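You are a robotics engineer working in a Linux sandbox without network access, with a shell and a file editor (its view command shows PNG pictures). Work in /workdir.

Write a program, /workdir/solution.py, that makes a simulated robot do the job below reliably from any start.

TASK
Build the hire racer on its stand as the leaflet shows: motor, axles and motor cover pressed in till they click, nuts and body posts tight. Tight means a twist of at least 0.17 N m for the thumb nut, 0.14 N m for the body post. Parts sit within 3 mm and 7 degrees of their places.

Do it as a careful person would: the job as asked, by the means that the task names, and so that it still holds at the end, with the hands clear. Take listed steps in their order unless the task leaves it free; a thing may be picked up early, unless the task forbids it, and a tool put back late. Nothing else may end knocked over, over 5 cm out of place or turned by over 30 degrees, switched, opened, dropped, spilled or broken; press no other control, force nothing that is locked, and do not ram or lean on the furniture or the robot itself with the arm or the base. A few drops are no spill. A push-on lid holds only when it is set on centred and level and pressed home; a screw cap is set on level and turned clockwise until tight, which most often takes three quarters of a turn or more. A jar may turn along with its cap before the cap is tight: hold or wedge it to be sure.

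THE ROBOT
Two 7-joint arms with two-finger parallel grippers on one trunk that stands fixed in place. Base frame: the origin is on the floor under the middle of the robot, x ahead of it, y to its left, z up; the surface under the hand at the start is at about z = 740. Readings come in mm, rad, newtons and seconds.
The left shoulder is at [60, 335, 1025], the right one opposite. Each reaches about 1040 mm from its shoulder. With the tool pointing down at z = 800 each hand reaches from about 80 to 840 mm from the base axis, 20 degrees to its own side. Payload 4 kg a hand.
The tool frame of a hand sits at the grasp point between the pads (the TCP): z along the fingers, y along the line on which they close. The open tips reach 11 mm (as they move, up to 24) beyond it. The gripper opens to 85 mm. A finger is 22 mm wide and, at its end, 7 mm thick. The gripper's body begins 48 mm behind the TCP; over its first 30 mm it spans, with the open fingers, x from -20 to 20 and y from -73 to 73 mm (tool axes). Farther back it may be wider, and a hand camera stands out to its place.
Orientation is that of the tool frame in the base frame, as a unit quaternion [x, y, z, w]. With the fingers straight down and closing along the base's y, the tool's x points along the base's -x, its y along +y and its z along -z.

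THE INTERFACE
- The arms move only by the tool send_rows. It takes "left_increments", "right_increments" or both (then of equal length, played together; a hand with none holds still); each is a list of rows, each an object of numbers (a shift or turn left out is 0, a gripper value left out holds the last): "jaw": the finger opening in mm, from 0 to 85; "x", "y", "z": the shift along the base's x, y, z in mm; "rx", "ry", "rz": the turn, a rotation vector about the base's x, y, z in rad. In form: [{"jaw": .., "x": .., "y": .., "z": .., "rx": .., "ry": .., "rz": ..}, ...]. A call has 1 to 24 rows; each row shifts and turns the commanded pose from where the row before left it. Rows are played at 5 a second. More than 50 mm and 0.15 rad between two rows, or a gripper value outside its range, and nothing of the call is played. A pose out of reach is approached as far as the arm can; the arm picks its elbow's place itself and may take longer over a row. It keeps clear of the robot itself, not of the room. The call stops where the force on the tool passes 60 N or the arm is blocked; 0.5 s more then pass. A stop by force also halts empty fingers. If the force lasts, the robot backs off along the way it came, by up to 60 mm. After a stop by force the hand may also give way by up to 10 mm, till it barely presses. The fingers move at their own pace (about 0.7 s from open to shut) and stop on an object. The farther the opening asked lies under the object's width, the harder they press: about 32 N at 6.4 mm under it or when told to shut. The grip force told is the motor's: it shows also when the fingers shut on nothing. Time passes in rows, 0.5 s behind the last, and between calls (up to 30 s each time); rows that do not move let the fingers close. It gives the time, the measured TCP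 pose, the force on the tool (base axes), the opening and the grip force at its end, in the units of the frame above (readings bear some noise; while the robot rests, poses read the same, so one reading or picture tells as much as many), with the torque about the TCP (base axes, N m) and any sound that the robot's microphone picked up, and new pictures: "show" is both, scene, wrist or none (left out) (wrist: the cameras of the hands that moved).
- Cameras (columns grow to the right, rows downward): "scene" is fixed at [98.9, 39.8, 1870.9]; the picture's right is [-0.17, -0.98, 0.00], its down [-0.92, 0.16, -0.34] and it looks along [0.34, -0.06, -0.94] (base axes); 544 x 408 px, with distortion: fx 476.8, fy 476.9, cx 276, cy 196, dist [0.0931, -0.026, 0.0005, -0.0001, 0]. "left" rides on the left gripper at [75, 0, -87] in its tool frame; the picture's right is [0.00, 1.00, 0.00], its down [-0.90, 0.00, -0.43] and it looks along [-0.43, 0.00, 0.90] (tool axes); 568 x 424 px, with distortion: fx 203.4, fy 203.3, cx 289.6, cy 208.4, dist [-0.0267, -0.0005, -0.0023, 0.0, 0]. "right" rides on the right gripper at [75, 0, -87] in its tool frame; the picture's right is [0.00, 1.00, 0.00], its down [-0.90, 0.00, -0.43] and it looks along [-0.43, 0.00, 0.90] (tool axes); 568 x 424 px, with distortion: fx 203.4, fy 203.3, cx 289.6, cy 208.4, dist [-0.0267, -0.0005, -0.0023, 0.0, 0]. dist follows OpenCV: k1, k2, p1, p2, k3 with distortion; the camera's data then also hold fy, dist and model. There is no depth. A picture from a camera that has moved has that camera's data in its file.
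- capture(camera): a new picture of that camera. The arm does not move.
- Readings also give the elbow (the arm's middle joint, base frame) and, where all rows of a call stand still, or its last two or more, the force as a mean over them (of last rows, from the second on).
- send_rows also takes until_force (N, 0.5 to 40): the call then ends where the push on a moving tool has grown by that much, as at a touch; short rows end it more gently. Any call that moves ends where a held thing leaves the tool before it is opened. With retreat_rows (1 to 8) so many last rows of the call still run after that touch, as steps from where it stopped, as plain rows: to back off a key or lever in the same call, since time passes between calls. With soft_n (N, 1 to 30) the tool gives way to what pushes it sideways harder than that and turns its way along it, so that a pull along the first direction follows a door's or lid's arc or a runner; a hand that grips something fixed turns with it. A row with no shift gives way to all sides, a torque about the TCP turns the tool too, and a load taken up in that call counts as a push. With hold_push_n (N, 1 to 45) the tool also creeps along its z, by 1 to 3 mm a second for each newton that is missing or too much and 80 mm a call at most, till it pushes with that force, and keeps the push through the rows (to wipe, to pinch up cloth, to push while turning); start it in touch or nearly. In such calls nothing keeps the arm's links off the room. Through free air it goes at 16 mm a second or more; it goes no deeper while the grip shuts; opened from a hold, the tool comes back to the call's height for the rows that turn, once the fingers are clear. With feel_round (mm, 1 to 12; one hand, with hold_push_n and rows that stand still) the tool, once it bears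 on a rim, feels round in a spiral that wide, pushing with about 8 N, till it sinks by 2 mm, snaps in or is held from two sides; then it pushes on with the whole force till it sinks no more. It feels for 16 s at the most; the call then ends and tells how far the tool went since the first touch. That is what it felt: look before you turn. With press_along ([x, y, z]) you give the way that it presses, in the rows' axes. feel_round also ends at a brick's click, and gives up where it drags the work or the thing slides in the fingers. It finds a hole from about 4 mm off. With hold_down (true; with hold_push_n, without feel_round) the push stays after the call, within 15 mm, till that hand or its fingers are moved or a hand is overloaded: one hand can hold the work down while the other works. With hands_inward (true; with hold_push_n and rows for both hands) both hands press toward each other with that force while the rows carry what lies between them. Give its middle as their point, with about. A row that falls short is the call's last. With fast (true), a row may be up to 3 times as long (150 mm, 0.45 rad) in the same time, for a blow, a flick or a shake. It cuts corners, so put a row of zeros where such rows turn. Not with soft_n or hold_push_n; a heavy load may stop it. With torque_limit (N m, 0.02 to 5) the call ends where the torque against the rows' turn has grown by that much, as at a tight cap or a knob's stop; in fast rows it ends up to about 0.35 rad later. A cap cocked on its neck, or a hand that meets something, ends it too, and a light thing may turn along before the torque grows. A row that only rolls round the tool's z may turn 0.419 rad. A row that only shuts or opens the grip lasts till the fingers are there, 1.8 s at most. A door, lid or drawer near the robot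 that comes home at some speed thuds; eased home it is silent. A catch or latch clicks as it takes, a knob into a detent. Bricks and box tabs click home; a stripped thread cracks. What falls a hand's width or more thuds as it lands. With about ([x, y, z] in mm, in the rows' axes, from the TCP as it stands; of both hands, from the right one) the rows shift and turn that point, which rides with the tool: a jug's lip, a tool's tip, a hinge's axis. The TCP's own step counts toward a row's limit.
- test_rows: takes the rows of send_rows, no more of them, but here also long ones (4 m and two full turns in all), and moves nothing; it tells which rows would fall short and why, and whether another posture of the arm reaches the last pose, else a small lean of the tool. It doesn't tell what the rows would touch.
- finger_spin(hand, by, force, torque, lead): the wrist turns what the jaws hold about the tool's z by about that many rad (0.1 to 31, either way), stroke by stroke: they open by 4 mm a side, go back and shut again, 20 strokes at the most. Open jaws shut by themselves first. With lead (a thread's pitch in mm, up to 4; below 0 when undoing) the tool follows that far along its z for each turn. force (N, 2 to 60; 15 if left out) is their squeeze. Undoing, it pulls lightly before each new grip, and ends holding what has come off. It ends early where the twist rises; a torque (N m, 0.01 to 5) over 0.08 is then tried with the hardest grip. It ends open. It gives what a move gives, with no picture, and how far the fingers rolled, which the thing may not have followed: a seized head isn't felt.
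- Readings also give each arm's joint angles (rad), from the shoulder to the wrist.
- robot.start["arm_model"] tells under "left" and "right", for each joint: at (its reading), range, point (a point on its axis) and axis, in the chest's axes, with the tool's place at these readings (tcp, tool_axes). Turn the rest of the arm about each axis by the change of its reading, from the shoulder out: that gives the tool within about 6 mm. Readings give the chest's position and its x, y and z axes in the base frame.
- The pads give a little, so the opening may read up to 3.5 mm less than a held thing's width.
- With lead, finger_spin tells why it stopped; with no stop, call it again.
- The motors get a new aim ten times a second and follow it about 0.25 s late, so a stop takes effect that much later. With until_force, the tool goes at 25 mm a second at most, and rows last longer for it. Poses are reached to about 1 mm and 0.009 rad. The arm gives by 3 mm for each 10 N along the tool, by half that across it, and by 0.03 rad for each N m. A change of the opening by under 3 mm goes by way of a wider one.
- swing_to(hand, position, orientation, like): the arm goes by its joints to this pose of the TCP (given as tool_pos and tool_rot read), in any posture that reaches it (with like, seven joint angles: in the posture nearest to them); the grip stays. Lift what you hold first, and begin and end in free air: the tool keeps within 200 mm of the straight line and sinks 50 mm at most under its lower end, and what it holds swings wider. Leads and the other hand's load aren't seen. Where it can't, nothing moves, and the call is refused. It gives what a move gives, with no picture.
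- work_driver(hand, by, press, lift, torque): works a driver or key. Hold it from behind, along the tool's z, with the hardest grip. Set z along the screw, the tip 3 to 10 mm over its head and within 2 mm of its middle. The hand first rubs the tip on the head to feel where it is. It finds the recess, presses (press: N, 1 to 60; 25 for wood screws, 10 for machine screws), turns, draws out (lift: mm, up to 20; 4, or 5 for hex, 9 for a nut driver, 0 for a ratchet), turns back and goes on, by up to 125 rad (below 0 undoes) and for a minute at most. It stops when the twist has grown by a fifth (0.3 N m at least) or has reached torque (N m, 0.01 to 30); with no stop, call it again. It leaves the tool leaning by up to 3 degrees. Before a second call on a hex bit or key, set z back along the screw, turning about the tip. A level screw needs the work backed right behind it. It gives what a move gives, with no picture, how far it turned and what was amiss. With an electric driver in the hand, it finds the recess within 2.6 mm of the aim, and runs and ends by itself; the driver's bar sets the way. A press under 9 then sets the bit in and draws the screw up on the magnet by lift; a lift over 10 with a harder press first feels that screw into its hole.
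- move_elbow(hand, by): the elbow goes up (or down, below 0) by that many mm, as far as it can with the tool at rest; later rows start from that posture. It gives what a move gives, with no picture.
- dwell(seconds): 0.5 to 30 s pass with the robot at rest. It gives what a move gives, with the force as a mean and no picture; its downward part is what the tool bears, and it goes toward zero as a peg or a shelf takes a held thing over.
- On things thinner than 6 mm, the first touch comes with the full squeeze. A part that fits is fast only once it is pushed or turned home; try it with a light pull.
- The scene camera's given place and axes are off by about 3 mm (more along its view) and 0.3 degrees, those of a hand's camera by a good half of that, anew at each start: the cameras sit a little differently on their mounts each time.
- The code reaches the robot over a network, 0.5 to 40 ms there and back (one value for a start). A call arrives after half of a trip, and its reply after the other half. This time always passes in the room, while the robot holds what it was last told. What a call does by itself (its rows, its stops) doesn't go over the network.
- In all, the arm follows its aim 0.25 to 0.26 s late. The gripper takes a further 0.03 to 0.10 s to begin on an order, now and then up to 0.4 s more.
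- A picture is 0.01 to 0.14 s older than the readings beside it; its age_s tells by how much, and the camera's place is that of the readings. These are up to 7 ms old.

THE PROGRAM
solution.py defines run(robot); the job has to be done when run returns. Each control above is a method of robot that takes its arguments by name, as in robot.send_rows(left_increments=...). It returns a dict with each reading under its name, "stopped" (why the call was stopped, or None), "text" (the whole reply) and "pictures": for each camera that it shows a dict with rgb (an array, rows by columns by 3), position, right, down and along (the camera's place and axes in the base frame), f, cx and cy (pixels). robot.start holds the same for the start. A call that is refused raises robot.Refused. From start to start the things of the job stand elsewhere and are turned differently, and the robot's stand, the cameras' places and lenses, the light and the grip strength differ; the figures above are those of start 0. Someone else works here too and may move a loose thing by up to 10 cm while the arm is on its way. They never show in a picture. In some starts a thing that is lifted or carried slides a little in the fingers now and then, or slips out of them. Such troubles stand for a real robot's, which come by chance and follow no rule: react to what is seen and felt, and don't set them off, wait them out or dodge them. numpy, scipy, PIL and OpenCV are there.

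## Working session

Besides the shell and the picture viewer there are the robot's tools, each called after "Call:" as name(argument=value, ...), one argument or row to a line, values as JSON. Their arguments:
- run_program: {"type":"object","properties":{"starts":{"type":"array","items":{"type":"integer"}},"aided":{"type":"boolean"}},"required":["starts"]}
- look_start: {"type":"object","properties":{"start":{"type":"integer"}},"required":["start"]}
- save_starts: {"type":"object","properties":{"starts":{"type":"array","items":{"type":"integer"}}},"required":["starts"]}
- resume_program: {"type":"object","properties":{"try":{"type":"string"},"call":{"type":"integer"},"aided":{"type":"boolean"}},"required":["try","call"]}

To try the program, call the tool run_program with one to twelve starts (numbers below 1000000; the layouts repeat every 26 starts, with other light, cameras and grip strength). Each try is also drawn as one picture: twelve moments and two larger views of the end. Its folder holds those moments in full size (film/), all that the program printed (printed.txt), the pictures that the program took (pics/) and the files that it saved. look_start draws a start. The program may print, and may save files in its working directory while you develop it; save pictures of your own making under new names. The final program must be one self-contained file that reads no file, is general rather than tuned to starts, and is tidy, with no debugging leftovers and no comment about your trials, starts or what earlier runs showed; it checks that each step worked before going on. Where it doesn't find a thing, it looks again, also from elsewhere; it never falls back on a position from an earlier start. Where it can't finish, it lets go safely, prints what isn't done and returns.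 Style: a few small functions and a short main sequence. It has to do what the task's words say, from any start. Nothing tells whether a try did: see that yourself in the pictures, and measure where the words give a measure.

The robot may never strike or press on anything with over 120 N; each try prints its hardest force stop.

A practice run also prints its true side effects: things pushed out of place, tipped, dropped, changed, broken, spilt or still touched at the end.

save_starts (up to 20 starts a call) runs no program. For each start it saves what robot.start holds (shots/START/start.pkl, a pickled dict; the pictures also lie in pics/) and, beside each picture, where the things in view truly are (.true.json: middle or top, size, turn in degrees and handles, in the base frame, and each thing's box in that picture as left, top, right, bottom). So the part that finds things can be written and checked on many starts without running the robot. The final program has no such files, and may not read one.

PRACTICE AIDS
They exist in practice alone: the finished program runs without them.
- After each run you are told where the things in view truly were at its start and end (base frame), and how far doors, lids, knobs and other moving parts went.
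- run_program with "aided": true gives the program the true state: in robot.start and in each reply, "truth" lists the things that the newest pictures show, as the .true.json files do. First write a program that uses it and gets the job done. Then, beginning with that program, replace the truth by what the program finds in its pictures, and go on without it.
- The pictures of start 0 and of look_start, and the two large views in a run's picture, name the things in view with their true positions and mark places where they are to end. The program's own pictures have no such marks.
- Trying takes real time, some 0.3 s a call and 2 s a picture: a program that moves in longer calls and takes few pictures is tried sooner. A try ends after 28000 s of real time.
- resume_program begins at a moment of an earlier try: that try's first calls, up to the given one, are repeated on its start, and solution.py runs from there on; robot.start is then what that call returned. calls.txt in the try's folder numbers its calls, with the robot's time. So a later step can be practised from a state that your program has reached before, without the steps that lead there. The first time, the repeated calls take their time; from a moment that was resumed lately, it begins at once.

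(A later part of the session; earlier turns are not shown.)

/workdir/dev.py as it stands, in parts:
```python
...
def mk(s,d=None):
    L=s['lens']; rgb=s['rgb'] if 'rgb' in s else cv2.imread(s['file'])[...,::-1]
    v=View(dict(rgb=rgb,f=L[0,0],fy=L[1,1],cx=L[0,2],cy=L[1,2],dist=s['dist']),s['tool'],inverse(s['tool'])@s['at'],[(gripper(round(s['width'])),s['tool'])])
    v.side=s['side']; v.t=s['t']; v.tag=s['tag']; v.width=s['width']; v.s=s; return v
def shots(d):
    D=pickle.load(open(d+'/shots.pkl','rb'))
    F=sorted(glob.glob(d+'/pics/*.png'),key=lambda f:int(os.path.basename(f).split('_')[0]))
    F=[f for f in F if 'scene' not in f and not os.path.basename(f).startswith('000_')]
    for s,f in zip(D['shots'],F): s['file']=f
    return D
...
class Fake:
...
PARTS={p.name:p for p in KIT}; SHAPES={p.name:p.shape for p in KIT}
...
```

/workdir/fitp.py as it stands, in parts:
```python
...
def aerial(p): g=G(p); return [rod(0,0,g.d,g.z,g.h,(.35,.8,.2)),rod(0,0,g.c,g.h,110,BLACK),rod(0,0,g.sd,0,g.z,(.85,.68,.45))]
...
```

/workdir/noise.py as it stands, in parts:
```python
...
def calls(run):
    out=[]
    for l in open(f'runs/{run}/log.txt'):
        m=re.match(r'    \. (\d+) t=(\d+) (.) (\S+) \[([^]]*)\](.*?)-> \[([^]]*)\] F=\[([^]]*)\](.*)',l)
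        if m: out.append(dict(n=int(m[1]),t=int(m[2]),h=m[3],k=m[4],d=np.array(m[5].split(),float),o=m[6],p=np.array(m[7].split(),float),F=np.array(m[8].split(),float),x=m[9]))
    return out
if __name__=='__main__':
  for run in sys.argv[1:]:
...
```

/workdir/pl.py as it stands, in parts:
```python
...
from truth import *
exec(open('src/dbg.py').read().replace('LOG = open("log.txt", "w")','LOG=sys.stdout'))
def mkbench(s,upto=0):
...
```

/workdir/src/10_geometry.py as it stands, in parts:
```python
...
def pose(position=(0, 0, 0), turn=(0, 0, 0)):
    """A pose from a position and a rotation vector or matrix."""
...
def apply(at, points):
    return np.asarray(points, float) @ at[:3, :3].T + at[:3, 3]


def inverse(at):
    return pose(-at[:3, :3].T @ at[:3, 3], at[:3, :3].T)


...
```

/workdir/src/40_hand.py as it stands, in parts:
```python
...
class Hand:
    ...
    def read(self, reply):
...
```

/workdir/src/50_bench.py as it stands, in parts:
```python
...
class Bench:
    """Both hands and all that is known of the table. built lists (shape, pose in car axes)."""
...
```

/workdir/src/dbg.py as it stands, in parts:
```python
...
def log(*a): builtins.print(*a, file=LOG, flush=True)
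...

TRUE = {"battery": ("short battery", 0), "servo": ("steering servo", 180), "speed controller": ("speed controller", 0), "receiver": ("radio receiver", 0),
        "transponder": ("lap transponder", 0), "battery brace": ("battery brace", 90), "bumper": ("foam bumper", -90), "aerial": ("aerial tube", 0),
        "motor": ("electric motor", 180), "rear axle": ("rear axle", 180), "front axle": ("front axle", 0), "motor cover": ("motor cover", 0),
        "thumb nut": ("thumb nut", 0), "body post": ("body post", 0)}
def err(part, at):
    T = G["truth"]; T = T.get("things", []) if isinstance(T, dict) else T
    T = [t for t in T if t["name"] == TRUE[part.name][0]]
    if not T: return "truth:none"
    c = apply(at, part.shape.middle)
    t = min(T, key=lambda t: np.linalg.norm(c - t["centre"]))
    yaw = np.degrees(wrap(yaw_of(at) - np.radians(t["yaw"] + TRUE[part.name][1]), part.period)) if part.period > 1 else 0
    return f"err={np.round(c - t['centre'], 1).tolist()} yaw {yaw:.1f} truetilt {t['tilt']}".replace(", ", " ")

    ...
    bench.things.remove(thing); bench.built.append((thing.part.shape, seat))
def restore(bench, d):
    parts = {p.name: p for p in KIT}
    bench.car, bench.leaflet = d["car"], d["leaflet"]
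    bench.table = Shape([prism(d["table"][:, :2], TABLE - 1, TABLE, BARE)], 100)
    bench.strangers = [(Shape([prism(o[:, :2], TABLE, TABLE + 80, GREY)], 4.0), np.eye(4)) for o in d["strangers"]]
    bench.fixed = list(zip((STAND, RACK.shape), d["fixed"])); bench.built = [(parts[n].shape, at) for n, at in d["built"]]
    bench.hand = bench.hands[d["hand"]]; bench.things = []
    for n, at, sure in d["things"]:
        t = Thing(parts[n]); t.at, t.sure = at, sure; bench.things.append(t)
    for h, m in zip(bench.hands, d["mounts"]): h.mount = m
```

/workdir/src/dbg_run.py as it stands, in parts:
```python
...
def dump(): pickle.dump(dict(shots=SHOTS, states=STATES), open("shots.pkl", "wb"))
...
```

```bash
cd /workdir; cat src/20_vision.py; sed -n 60,191p src/10_geometry.py; cat dev.py
```

```text
# ---------------------------------------------------------------- pictures

MOUNT = pose((75, 0, -87), np.array([(0, 1, 0), (-0.9026, 0, -0.4305), (-0.4305, 0, 0.9026)]).T)


def tone(colour):
    """Brightness and two colour differences, on a log scale."""
    return np.float32(np.log(np.asarray(colour) + 0.1) @ np.array([(1 / 3,) * 3, (0.707, 0, -0.707), (-0.408, 0.816, -0.408)]).T)


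def likeness(tones, colour):
    """From 0 to 1, with more allowance for shade than for glare."""
    wanted = tone(colour)
    off = tones - wanted
    spread = 0.04 + 0.3 * float(np.hypot(*wanted[1:]))
    return np.exp(-0.5 * (np.maximum(off[..., 0] / 0.3, off[..., 0] / -0.45) ** 2 + (off[..., 1:] ** 2).sum(-1) / spread ** 2))


class View:
    """A picture with its camera's pose; cover lists the (shape, pose) of the fingers in it."""

    def __init__(self, picture, tool, mount, cover):
        rgb = np.asarray(picture["rgb"], np.float32)
        white = np.median(rgb[rgb.sum(2) >= np.percentile(rgb.sum(2), 80)], 0)
        self.rgb, self.tones = rgb * (white.mean() / white), tone(rgb / white)
        self.tool, self.at, self.cover = tool, tool @ mount, cover
        self.lens = np.array([(picture["f"], 0, picture["cx"]), (0, picture["fy"], picture["cy"]), (0, 0, 1)])
        self.dist = np.array(picture["dist"], float)

    def covered(self, scene):
        """Which pixels show these (shape, pose)."""
        height, width = self.rgb.shape[:2]
        pixels = np.stack(np.meshgrid(np.arange(0.5, width, 2), np.arange(0.5, height, 2)), -1)
        met = cast(scene, self.at[:3, 3], self.rays(pixels))[2].reshape(pixels.shape[:2])
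        return cv2.dilate(cv2.resize(np.uint8(met >= 0), (width, height)), np.ones((3, 3))) > 0

    def project(self, points, at=None):
        local = apply(inverse(self.at if at is None else at), points)
        x, y = np.clip(local[:, :2] / np.maximum(local[:, 2:], 1e-3), -2.2, 2.2).T
        k1, k2, p1, p2 = self.dist[:4]
        r2 = x * x + y * y
        radial = 1 + k1 * r2 + k2 * r2 * r2
        bent = np.c_[x * radial + 2 * p1 * x * y + p2 * (r2 + 2 * x * x),
                     y * radial + 2 * p2 * x * y + p1 * (r2 + 2 * y * y)]
        return bent * np.diag(self.lens)[:2] + self.lens[:2, 2]

    def rays(self, pixels):
        flat = cv2.undistortPoints(np.asarray(pixels, float).reshape(-1, 1, 2), self.lens, self.dist)[:, 0]
        return unit(np.c_[flat, np.ones(len(flat))]) @ self.at[:3, :3].T

    def holds(self, pixels, margin=2):
        height, width = self.rgb.shape[:2]
        return ((pixels > margin) & (pixels < (width - 1 - margin, height - 1 - margin))).all(-1)

    def sample(self, pixels):
        pixels = pixels.astype(np.float32)
        return cv2.remap(self.rgb, pixels[..., 0], pixels[..., 1], cv2.INTER_CUBIC, borderMode=cv2.BORDER_REPLICATE)


# ---------------------------------------------------------------- fitting shapes to edges

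def telling_step(a, b):
    """The direction in colour that tells b from a. Where their hues differ, shade on the greyer one is left out."""
    grey = unit(np.where((a.std(1) / a.mean(1) < b.std(1) / b.mean(1))[:, None], a, b))
    shade = ((b - a) * grey).sum(1, keepdims=True) * grey
    hue = np.linalg.norm(b - a - shade, axis=1, keepdims=True)
    return unit(b - a - shade * np.clip((hue - 0.08) / 0.1, 0, 0.85))


def visible_edges(view, shape, at, others):
    """The shape's edge points that show: indices, pixels, normals, and the colour step across each."""
    eye = view.at[:3, 3]
    facing = ((apply(inverse(at), eye) - shape.points)[:, None] * shape.faces).sum(2) > 0
    sharp = (shape.faces[:, 0] * shape.faces[:, 1]).sum(1) < 0.7
    index = np.flatnonzero(((facing[:, 0] != facing[:, 1]) | (facing.all(1) & sharp)) & np.isfinite(shape.marks[:, 0]))
    index = index[view.holds(view.project(apply(at, shape.points[index])), 4)]
    if not len(index):
        return index, np.zeros((0, 2)), np.zeros((0, 2)), np.zeros((0, 3))
    points = apply(at, shape.points[index])
    pixels = view.project(points)
    along = view.project(points + 0.2 * shape.tangents[index] @ at[:3, :3].T) - pixels
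    normals = unit(along[:, ::-1] * (1, -1) + 1e-9)
    rays = view.rays(np.concatenate([pixels + side * normals for side in (-1.8, -0.3, 0.3, 1.8)]))
    distance, colour, met = cast([(shape, at), *others, *view.cover], eye, rays)
    distance, colour, met = distance.reshape(4, -1), colour.reshape(4, -1, 3), met.reshape(4, -1)
    range_ = np.linalg.norm(points - eye, axis=1)
    size = np.linalg.norm(colour[2] - colour[1], axis=1)
    plain = np.maximum(np.linalg.norm(colour[0] - colour[1], axis=1), np.linalg.norm(colour[3] - colour[2], axis=1))
    keep = ((distance[1:3].min(0) > range_ - 2.5) & (met[1:3] == 0).any(0) & (size > 0.08) & (plain < 0.5 * size)
            & (np.linalg.norm(along, axis=1) * range_ > 12) & (met <= len(others)).all(0))
    return index[keep], view.project(apply(at, shape.marks[index[keep]])), normals[keep], telling_step(*colour[1:3, keep])


def match_edges(view, shape, at, others, reach):
    """Seek each visible edge point across its edge: indices, pixels found, normals and strengths (0 to 1)."""
    index, pixels, normals, step = visible_edges(view, shape, at, others)
    if not len(index):
        return index, pixels, normals, np.zeros(0)
    offsets = np.arange(-reach - 1.5, reach + 1.51, 0.5)
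    line = pixels[:, None] + offsets[:, None] * normals[:, None]
    along = normals[:, None, ::-1] * (1, -1)
    profile = sum(view.sample(line + side * along) for side in (-1, 0, 1)) / 3
    light = np.maximum(profile, 0) ** 2.2
    contrast, slope = (((p[:, 4:] - p[:, :-4]) * step[:, None]).sum(2) for p in (profile, light))
    contrast, offsets = contrast / (profile.max((1, 2))[:, None] + 25), offsets[2:-2]
    peak = (slope[:, 1:-1] >= slope[:, :-2]) & (slope[:, 1:-1] > slope[:, 2:])
    best = (contrast[:, 1:-1] * peak * np.exp(-0.5 * (offsets[1:-1] / reach) ** 2)).argmax(1) + 1
    row = np.arange(len(index))
    before, top, after = (slope[row, best + k] for k in (-1, 0, 1))
    found = offsets[best] + 0.25 * np.clip((after - before) / np.maximum(2 * top - before - after, 1e-6), -2, 2)
    strength = np.clip((contrast[row, best] - 0.03) / 0.12, 0, 1) * peak[row, best - 1]
    return index, pixels + found[:, None] * normals, normals, strength


def solve(residuals, so_far, scale):
    """The robust least-squares step for a nearly linear problem whose unknowns have unit priors."""
    step, prior = np.zeros(len(so_far)), np.eye(len(so_far))
    start = residuals(step)
    slopes = np.array([(residuals(axis * 1e-3) - start) / 1e-3 for axis in prior]).T
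    for width in scale * np.array([3, 2, 1.4, 1, 1, 1]):
        weighted = slopes / (1 + ((start + slopes @ step) / width) ** 2)[:, None]
        step = -np.linalg.solve(weighted.T @ slopes + prior, weighted.T @ start + so_far)
    return step


def fit(views, shape, at, slack, others=(), reaches=(5, 3, 2, 1.5), pivot=np.eye(4), mount_slack=(0,) * 6):
    """Move a shape till its edges lie on the pictures'; return its pose and the share of edges borne out.

    slack is how far it may go along and round the axes of pivot, mount_slack the same for the views' camera.
    """
    slack = np.r_[slack, mount_slack]
    free = np.flatnonzero(slack)
    so_far, share = np.zeros(len(free)), 0.0

    def changes(step):
        twist = np.zeros(12)
        twist[free] = step * slack[free]
        return pivot @ pose(twist[:3], twist[3:6]) @ inverse(pivot), pose(twist[6:9], twist[9:])

    for reach in reaches:
        matches = [match_edges(view, shape, at, others, reach) for view in views]
        strength = np.concatenate([np.zeros(0)] + [match[3] for match in matches])
        if (strength > 0.3).sum() < 8:
            return at, 0.0

        def residuals(step):
            move, adjust = changes(step)
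            return np.concatenate([
                ((view.project(apply(at @ move, shape.marks[index]), view.at @ adjust) - pixels) * normals).sum(1)
                for view, (index, pixels, normals, _) in zip(views, matches)]) * strength

        step = solve(residuals, so_far, reach / 5)
        share = np.mean((strength > 0.3) & (np.abs(residuals(step)) < 0.9 * strength))
        move, adjust = changes(step)
        at, so_far = at @ move, so_far + step
        for view in views:
            view.at = view.at @ adjust
    return at, share


def as_seen(view, shape, at, others):
    """A copy of the shape with its marks where this picture shows its edges."""
    index, pixels, _, strength = match_edges(view, shape, at, others, 2.5)
    index, pixels, eye = index[strength > 0.3], pixels[strength > 0.3], view.at[:3, 3]
    seen = copy.copy(shape)
    seen.marks = np.full_like(shape.points, np.nan)
    if len(index):
        range_ = np.linalg.norm(apply(at, shape.points[index]) - eye, axis=1, keepdims=True)
        seen.marks[index] = apply(inverse(at), eye + view.rays(pixels) * range_)
    return seen
    """How far two poses are apart in mm, with 0.01 rad taken for 1 mm."""
    shift, turn = gap(a, b)
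    return max(np.linalg.norm(shift), 100 * np.linalg.norm(turn))


def towards(a, b, share):
    shift, turn = gap(a, b)
    return pose(a[:3, 3] + shift * share, pose(turn=turn * share)[:3, :3] @ a[:3, :3])


def yaw_of(at):
    return np.arctan2(at[1, 0] - at[0, 1], at[0, 0] + at[1, 1])


def wrap(angle, period=2 * np.pi):
    return (angle + period / 2) % period - period / 2


# ---------------------------------------------------------------- shapes

class Solid:
    """A convex body between two rings of corners; colour is relative to the table's."""

    def __init__(self, low, high, colour):
        self.low, self.high, self.colour = low, high, np.array(colour, float)
        n = len(low)
        i = np.arange(n)
        j = (i + 1) % n
        axis = np.cross(low[1] - low[0], low[2] - low[1])
        normals = unit(np.vstack([np.cross(low[j] - low, high - low), axis, axis]))
        on_face = np.vstack([low, low[0], high[0]])
        corners = np.vstack([low, high])
        self.middle = corners.mean(0)
        self.radius = np.linalg.norm(corners - self.middle, axis=1).max()
        self.corners = corners
        self.normals = normals * np.sign(((on_face - self.middle) * normals).sum(1))[:, None]
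        self.offsets = (self.normals * on_face).sum(1)
        self.ends = np.stack([np.vstack([low, low, high]), np.vstack([high, low[j], high[j]])], 1)
        self.faces = self.normals[np.c_[np.r_[i, i, i], np.r_[(i - 1) % n, [n] * n, [n + 1] * n]]]

    def moved(self, at):
        return Solid(apply(at, self.low), apply(at, self.high), self.colour)


def prism(outline, z0, z1, colour):
    outline = np.array(outline, float)
    return Solid(*(np.c_[outline, np.full(len(outline), z)] for z in (z0, z1)), colour)


def block(x, y, dx, dy, z0, z1, colour):
    return prism((x, y) + np.array([(-dx, -dy), (dx, -dy), (dx, dy), (-dx, dy)]) / 2, z0, z1, colour)


def rod(x, y, diameter, z0, z1, colour):
    angles = np.linspace(0, 2 * np.pi, 24 if diameter > 15 else 12, endpoint=False)
    radius = diameter / 2 * (1 + angles[1] ** 2 / 12)
    return prism((x, y) + radius * np.c_[np.cos(angles), np.sin(angles)], z0, z1, colour)


def roller(diameter, y0, y1, colour):
    """A cylinder round the y axis."""
    return rod(0, 0, diameter, y0, y1, colour).moved(pose(turn=-EX * np.pi / 2))


class Shape:
    """A rigid set of solids, with points spread along their edges; marks are where a picture shows those points."""

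    def __init__(self, solids, spacing=1.5):
        self.solids = solids
        ends = np.vstack([s.ends for s in solids])
        counts = np.maximum(1, np.round(np.linalg.norm(ends[:, 1] - ends[:, 0], axis=1) / spacing)).astype(int)
        edge = np.repeat(np.arange(len(ends)), counts)
        start, end = ends[edge, 0], ends[edge, 1]
        self.points = self.marks = start + (end - start) * np.concatenate([(np.arange(n) + 0.5) / n for n in counts])[:, None]
        self.tangents = unit(end - start)
        self.faces = np.vstack([s.faces for s in solids])[edge]
        self.corners = np.vstack([s.corners for s in solids])
        self.low, self.high = self.corners.min(0), self.corners.max(0)
        self.middle, self.radius = (self.low + self.high) / 2, np.linalg.norm(self.high - self.low) / 2
        self.normals, self.offsets = np.vstack([s.normals for s in solids]), np.concatenate([s.offsets for s in solids])
        self.firsts = np.cumsum([0] + [len(s.offsets) for s in solids[:-1]])
        self.probes = np.vstack([self.corners, self.points[::max(1, int(4 / spacing))]])

    def distance(self, points, most):
        """About how near the nearest of the points comes (below zero: inside), up to most."""
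        points = points[((points > self.low - max(most, 0)) & (points < self.high + max(most, 0))).all(1)]
        if not len(points):
            return most
        return min(most, np.maximum.reduceat(points @ self.normals.T - self.offsets, self.firsts, axis=1).min())


def clearance(bodies, scene, most=15.0):
    """The least gap between two lists of (shape, pose), up to most."""
    for (a, at_a), (b, at_b) in itertools.product(bodies, scene):
        between = inverse(at_b) @ at_a
        corners = apply(between, a.corners)
        if (corners.min(0) < b.high + max(most, 0)).all() and (corners.max(0) > b.low - max(most, 0)).all():
            most = a.distance(apply(inverse(between), b.probes), b.distance(apply(between, a.probes), most))
    return most


def lowest(bodies):
    return min(apply(at, shape.corners)[:, 2].min() for shape, at in bodies)


def moved(at, bodies):
    return [(shape, at @ place) for shape, place in bodies]


def cast(scene, origin, rays):
    """Follow unit rays into a list of (shape, pose): distance, shaded colour and index of what each meets."""
    distance = np.full(len(rays), np.inf)
    colour = np.ones((len(rays), 3))
    met = np.full(len(rays), -1)
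    for index, (shape, at) in enumerate(scene):
        start, local = apply(inverse(at), origin), rays @ at[:3, :3]
        to = shape.middle - start
        for solid in shape.solids if (to @ to - (local @ to) ** 2 < shape.radius ** 2).any() else ():
            to = solid.middle - start
            near = np.flatnonzero(to @ to - (local @ to) ** 2 < solid.radius ** 2)
            if not len(near):
                continue
            slope = local[near] @ solid.normals.T
            t = (solid.offsets - solid.normals @ start) / np.where(slope == 0, 1e-12, slope)
            entries = np.where(slope < 0, t, -np.inf)
            entry, leave = entries.max(1), np.where(slope >= 0, t, np.inf).min(1)
            hit = (entry < leave) & (entry > 0) & (entry < distance[near])
            upward = solid.normals[entries[hit].argmax(1)] @ at[2, :3]
            near = near[hit]
            distance[near], met[near] = entry[hit], index
            colour[near] = solid.colour * (0.75 + 0.25 * upward)[:, None]
    return distance, colour, met
import glob,sys,pickle,time,types,os
for f in sorted(glob.glob('/workdir/src/[0-9]*.py')): exec(compile(open(f).read(),f,'exec'))
from mont import montage,save,bright
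def overlay(view,scene,zoom=4,box=None,pad=12,others=[]):
    P=[]
    for k,(sh,at) in enumerate(scene):
        o=scene[:k]+scene[k+1:]+others
        i,px,n,st=visible_edges(view,sh,at,o); P.append(px)
    P=np.vstack(P)
    if box is None:
        if not len(P): return np.zeros((10,10,3),np.uint8)
        box=(*np.maximum(P.min(0)-pad,0).astype(int),*(P.max(0)+pad).astype(int))
    im=view.rgb[box[1]:box[3],box[0]:box[2]].astype(np.uint8)
    if zoom>20: zoom=zoom/max(im.shape[:2])
    im=bright(cv2.resize(im,None,fx=zoom,fy=zoom,interpolation=cv2.INTER_CUBIC))
    for q in (P-box[:2]+.5)*zoom-.5: cv2.circle(im,tuple(np.round(q*16).astype(int).tolist()),12,(0,255,0),-1,cv2.LINE_AA,4)
    return im
def mk(s,d=None):
    L=s['lens']; rgb=s['rgb'] if 'rgb' in s else cv2.imread(s['file'])[...,::-1]
    v=View(dict(rgb=rgb,f=L[0,0],fy=L[1,1],cx=L[0,2],cy=L[1,2],dist=s['dist']),s['tool'],inverse(s['tool'])@s['at'],[(gripper(round(s['width'])),s['tool'])])
    v.side=s['side']; v.t=s['t']; v.tag=s['tag']; v.width=s['width']; v.s=s; return v
def shots(d):
    D=pickle.load(open(d+'/shots.pkl','rb'))
    F=sorted(glob.glob(d+'/pics/*.png'),key=lambda f:int(os.path.basename(f).split('_')[0]))
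    F=[f for f in F if 'scene' not in f and not os.path.basename(f).startswith('000_')]
    for s,f in zip(D['shots'],F): s['file']=f
    return D
def loadrun(d,pick=None):
    D=shots(d)
    return [mk(s,d) for k,s in enumerate(D['shots']) if pick is None or k in pick],D
class Fake:
    Refused=KeyError
    def __init__(self,s): self.start=pickle.load(open(f'/workdir/shots/{s}/start.pkl','rb'))
def fmt(a): return np.round(np.r_[a[:3, 3], np.degrees(Rotation.from_matrix(a[:3, :3]).as_rotvec())], 1).tolist()
PARTS={p.name:p for p in KIT}; SHAPES={p.name:p.shape for p in KIT}
np.set_printoptions(precision=2,suppress=True,linewidth=160)
```

```bash
cd /workdir; cp -r src src_0430
cat > drops.py <<'E'
from dev import *
import re
src=open('src/dbg.py').read(); exec(src[src.index('TRUE = {'):src.index('def err(')]); exec(src[src.index('def restore('):])
def cases():
    out=[]
    for run in ('024_start142','024_start155','024_start134','024_start137'):
        D=shots('runs/'+run); L=open(f'runs/{run}/log.txt').read().split('\n'); step=None
        for i,l in enumerate(L):
            if l.startswith('STEP'): step=int(l.split()[1])
            if l.startswith('INJECT'):
                name=l[7:l.index(' row')]; looks=[int(x.split()[1]) for x in L[i:i+400] if x.startswith('    look')]
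                conf=next((j for j in range(i,min(len(L),i+600)) if L[j].startswith('  confirm') or L[j].startswith('STEP')),i)
                close=[int(x.split()[1]) for x in L[i:conf] if x.startswith('    look')][-2:] if L[conf].startswith('  confirm') else []
                out.append(dict(run=run,step=step,name=name,shots=[D['shots'][k] for k in looks[:3]],close=[D['shots'][k] for k in close],state=D['states'][step]))
    return out
def things_of(s):
    T=s['truth']; return T.get('things',[]) if isinstance(T,dict) else T
def setup(c,views=True):
    b=Bench(Fake(0)); restore(b,c['state']); b.car=c['shots'][0]['car']; V=[mk(s) for s in c['shots']] if views else None
    part=PARTS[c['name']]; T=[t for s in c['shots'] for t in things_of(s) if t['name']==TRUE[part.name][0]]
    mine=[t for t in b.things if t.part is part]
    others=[apply(t.at,part.shape.middle) for t in mine if t.at is not None]+[apply(b.car@at,sh.middle) for sh,at in b.built if sh is part.shape]
    # the dropped one: the true thing farthest from where such things were
    t=max(T,key=lambda t:min(np.linalg.norm(o-t['centre']) for o in others)) if T else None
    still=[m for m in mine if any(np.linalg.norm(apply(m.at,part.shape.middle)-x['centre'])<3 for x in T if x is not t and x['centre']!=t['centre'])]
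    thing=next(m for m in mine if m not in still) if len(still)<len(mine) else mine[0]
    thing.sure=False; thing.at=pose(c['shots'][0]['tool'][:3,3])
    return b,thing,V,t
if __name__=='__main__':
    C=cases(); pickle.dump(C,open('v/drops.pkl','wb')); ims=[]
    for k,c in enumerate(C):
        b,thing,V,t=setup(c)
        if t is None: print(k,c['run'][-3:],c['name'],'not in view'); continue
        print(k,c['run'][-3:],c['name'],t['centre'],t['yaw'],t['tilt'],'hand',c['shots'][0]['tool'][:2,3].round(),'oncar' if abs(apply(inverse(b.car),t['centre'])[1])<75 and abs(apply(inverse(b.car),t['centre'])[0])<180 else '')
E
python3 drops.py
```

```text
0 142 battery [584.0, 185.0, 763.0] 27.0 90 hand [612.  99.] 
1 142 motor [609.0, -256.0, 758.0] 108.0 96 hand [ 616. -196.] 
2 142 battery brace [563.0, -252.0, 747.0] 90.0 0 hand [ 572. -302.] 
3 142 motor cover [694.0, -415.0, 758.0] 135.0 12 hand [ 600. -396.] 
4 142 receiver [659.0, 471.0, 748.0] -169.0 0 hand [668. 355.] 
5 142 speed controller [510.0, -20.0, 750.0] 22.0 0 hand [591. -33.] 
6 142 servo [625.0, 230.0, 750.0] -145.0 90 hand [606.  84.] 
7 142 battery brace [564.0, -272.0, 747.0] 100.0 180 hand [ 609. -187.] 
8 142 body post [741.0, -259.0, 750.0] 44.0 92 hand [ 681. -237.] 
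9 142 aerial [674.0, -49.0, 777.0] -156.0 89 hand [659.   9.] oncar
10 155 battery [620.0, 351.0, 763.0] 34.0 90 hand [593. 237.] 
11 155 motor [509.0, -147.0, 758.0] 107.0 175 hand [522. -98.] 
12 155 body post [401.0, -5.0, 758.0] 111.0 72 hand [399.  76.] 
13 155 motor cover [638.0, -35.0, 748.0] -102.0 0 hand [523. -78.] 
14 155 receiver [520.0, 113.0, 785.0] 89.0 20 hand [552.  68.] oncar
15 155 speed controller [515.0, 342.0, 756.0] -65.0 90 hand [527. 228.] 
16 155 transponder [415.0, 84.0, 747.0] -164.0 0 hand [434.  92.] 
17 155 servo [562.0, -41.0, 10.0] 164.0 90 hand [522. 124.] oncar
18 155 battery brace [432.0, -57.0, 770.0] 52.0 27 hand [521. -53.] 
19 155 thumb nut [404.0, -334.0, 747.0] 132.0 0 hand [ 393. -220.] 
20 155 thumb nut [709.0, -161.0, 747.0] -32.0 180 hand [649. -82.] 
21 155 front axle [448.0, 101.0, 790.0] 70.0 17 hand [510. 136.] oncar
22 155 bumper [508.0, 247.0, 762.0] -177.0 44 hand [522. 200.] 
23 155 body post [442.0, 60.0, 771.0] -120.0 0 hand [452.  70.] 
24 155 aerial [618.0, 26.0, 761.0] -79.0 70 hand [563. 109.] 
25 134 battery [563.0, 36.0, 793.0] 83.0 0 hand [569.  -1.] oncar
26 134 motor [567.0, -95.0, 807.0] -74.0 64 hand [569. -62.] oncar
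27 134 motor cover [695.0, -121.0, 748.0] 9.0 180 hand [595. -63.] 
28 134 receiver [656.0, 199.0, 748.0] -122.0 180 hand [626. 150.] 
29 134 battery [572.0, 21.0, 791.0] 32.0 6 hand [ 540. -110.] oncar
30 134 transponder [468.0, 118.0, 748.0] 151.0 90 hand [526. 112.] 
31 134 servo [570.0, 163.0, 799.0] -88.0 54 hand [571. 122.] oncar
32 134 battery brace [456.0, 167.0, 747.0] 113.0 0 hand [506. 123.] 
33 134 thumb nut [728.0, -344.0, 747.0] -119.0 0 hand [ 638. -347.] 
34 134 thumb nut [445.0, -159.0, 747.0] -110.0 0 hand [ 525. -176.] 
35 134 servo [586.0, 265.0, 756.0] 80.0 0 hand [600. 275.] 
36 134 bumper [666.0, 327.0, 750.0] -42.0 0 hand [652. 325.] 
37 134 body post [569.0, -237.0, 771.0] -8.0 0 hand [ 550. -174.] 
38 134 body post [504.0, -189.0, 750.0] -21.0 92 hand [534. -55.] 
39 134 aerial [645.0, -45.0, 743.0] 3.0 90 hand [634.  -6.] 
40 137 battery [777.0, 234.0, 752.0] 153.0 0 hand [675. 300.] 
41 137 motor [578.0, -199.0, 814.0] -100.0 37 hand [ 571. -160.] oncar
42 137 motor cover [491.0, -221.0, 748.0] 0.0 0 hand [ 527. -299.] 
43 137 motor cover [521.0, -294.0, 748.0] -4.0 0 hand [ 537. -266.] 
44 137 receiver [527.0, 160.0, 748.0] -124.0 0 hand [576. 112.] 
45 137 speed controller [443.0, 18.0, 750.0] 15.0 0 hand [516.  -5.] 
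46 137 transponder [623.0, -7.0, 781.0] -80.0 5 hand [529.  14.] oncar
47 137 servo [627.0, 146.0, 756.0] -38.0 0 hand [608. 107.] 
48 137 battery brace [430.0, 12.0, 747.0] -84.0 0 hand [600. -72.] 
49 137 thumb nut [740.0, -352.0, 747.0] -50.0 0 hand [ 724. -334.] 
50 137 thumb nut [656.0, -280.0, 747.0] -162.0 180 hand [ 675. -276.] 
51 137 front axle [398.0, -165.0, 766.0] -1.0 22 hand [ 435. -108.] 
52 137 bumper [555.0, 179.0, 750.0] -146.0 0 hand [561. 144.] 
53 137 aerial [667.0, -114.0, 743.0] -174.0 90 hand [ 633. -119.] 
```

```bash
cd /workdir && ls && wc -l src/* && cat build.sh
```

```text
ba.py
build.sh
chassis.pkl
dev.py
drops.py
ed.py
exp.py
exp0.py
exp1.py
exp2.py
exp3.py
exp4.py
exp5.py
explib.py
fitc.py
fitp.py
inhand.py
ins.sh
lg.sh
lib0.py
log.txt
mont.py
noise.py
pics
pl.py
reg.py
runs
shots
show.py
solution.py
src
src_0430
start0
steps.py
t.py
t10.py
t11.py
t2.py
t3.py
t4.py
t5.py
t6.py
t7.py
t8.py
t9.py
tr.sh
truth.py
v
  191 src/10_geometry.py
  172 src/20_vision.py
  137 src/25_kit.py
  199 src/30_search.py
  157 src/40_hand.py
  185 src/50_bench.py
  316 src/60_grasp.py
  232 src/70_build.py
   88 src/90_main.py
   84 src/dbg.py
   60 src/dbg_run.py
 1821 total
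#!/bin/bash
# build.sh exp.py : experiment;  build.sh dev : main with logging;  build.sh : final
cd /workdir
if [ -z "$1" ]; then cat src/[0-9]*.py > solution.py
elif [ "$1" = dev ]; then cat src/[0-9]*.py src/dbg.py src/dbg_run.py > solution.py
else cat src/[0-9]*.py src/dbg.py $1 > solution.py; fi
python3 -c "import ast;ast.parse(open('solution.py').read())" && python3 solution.py; date
```

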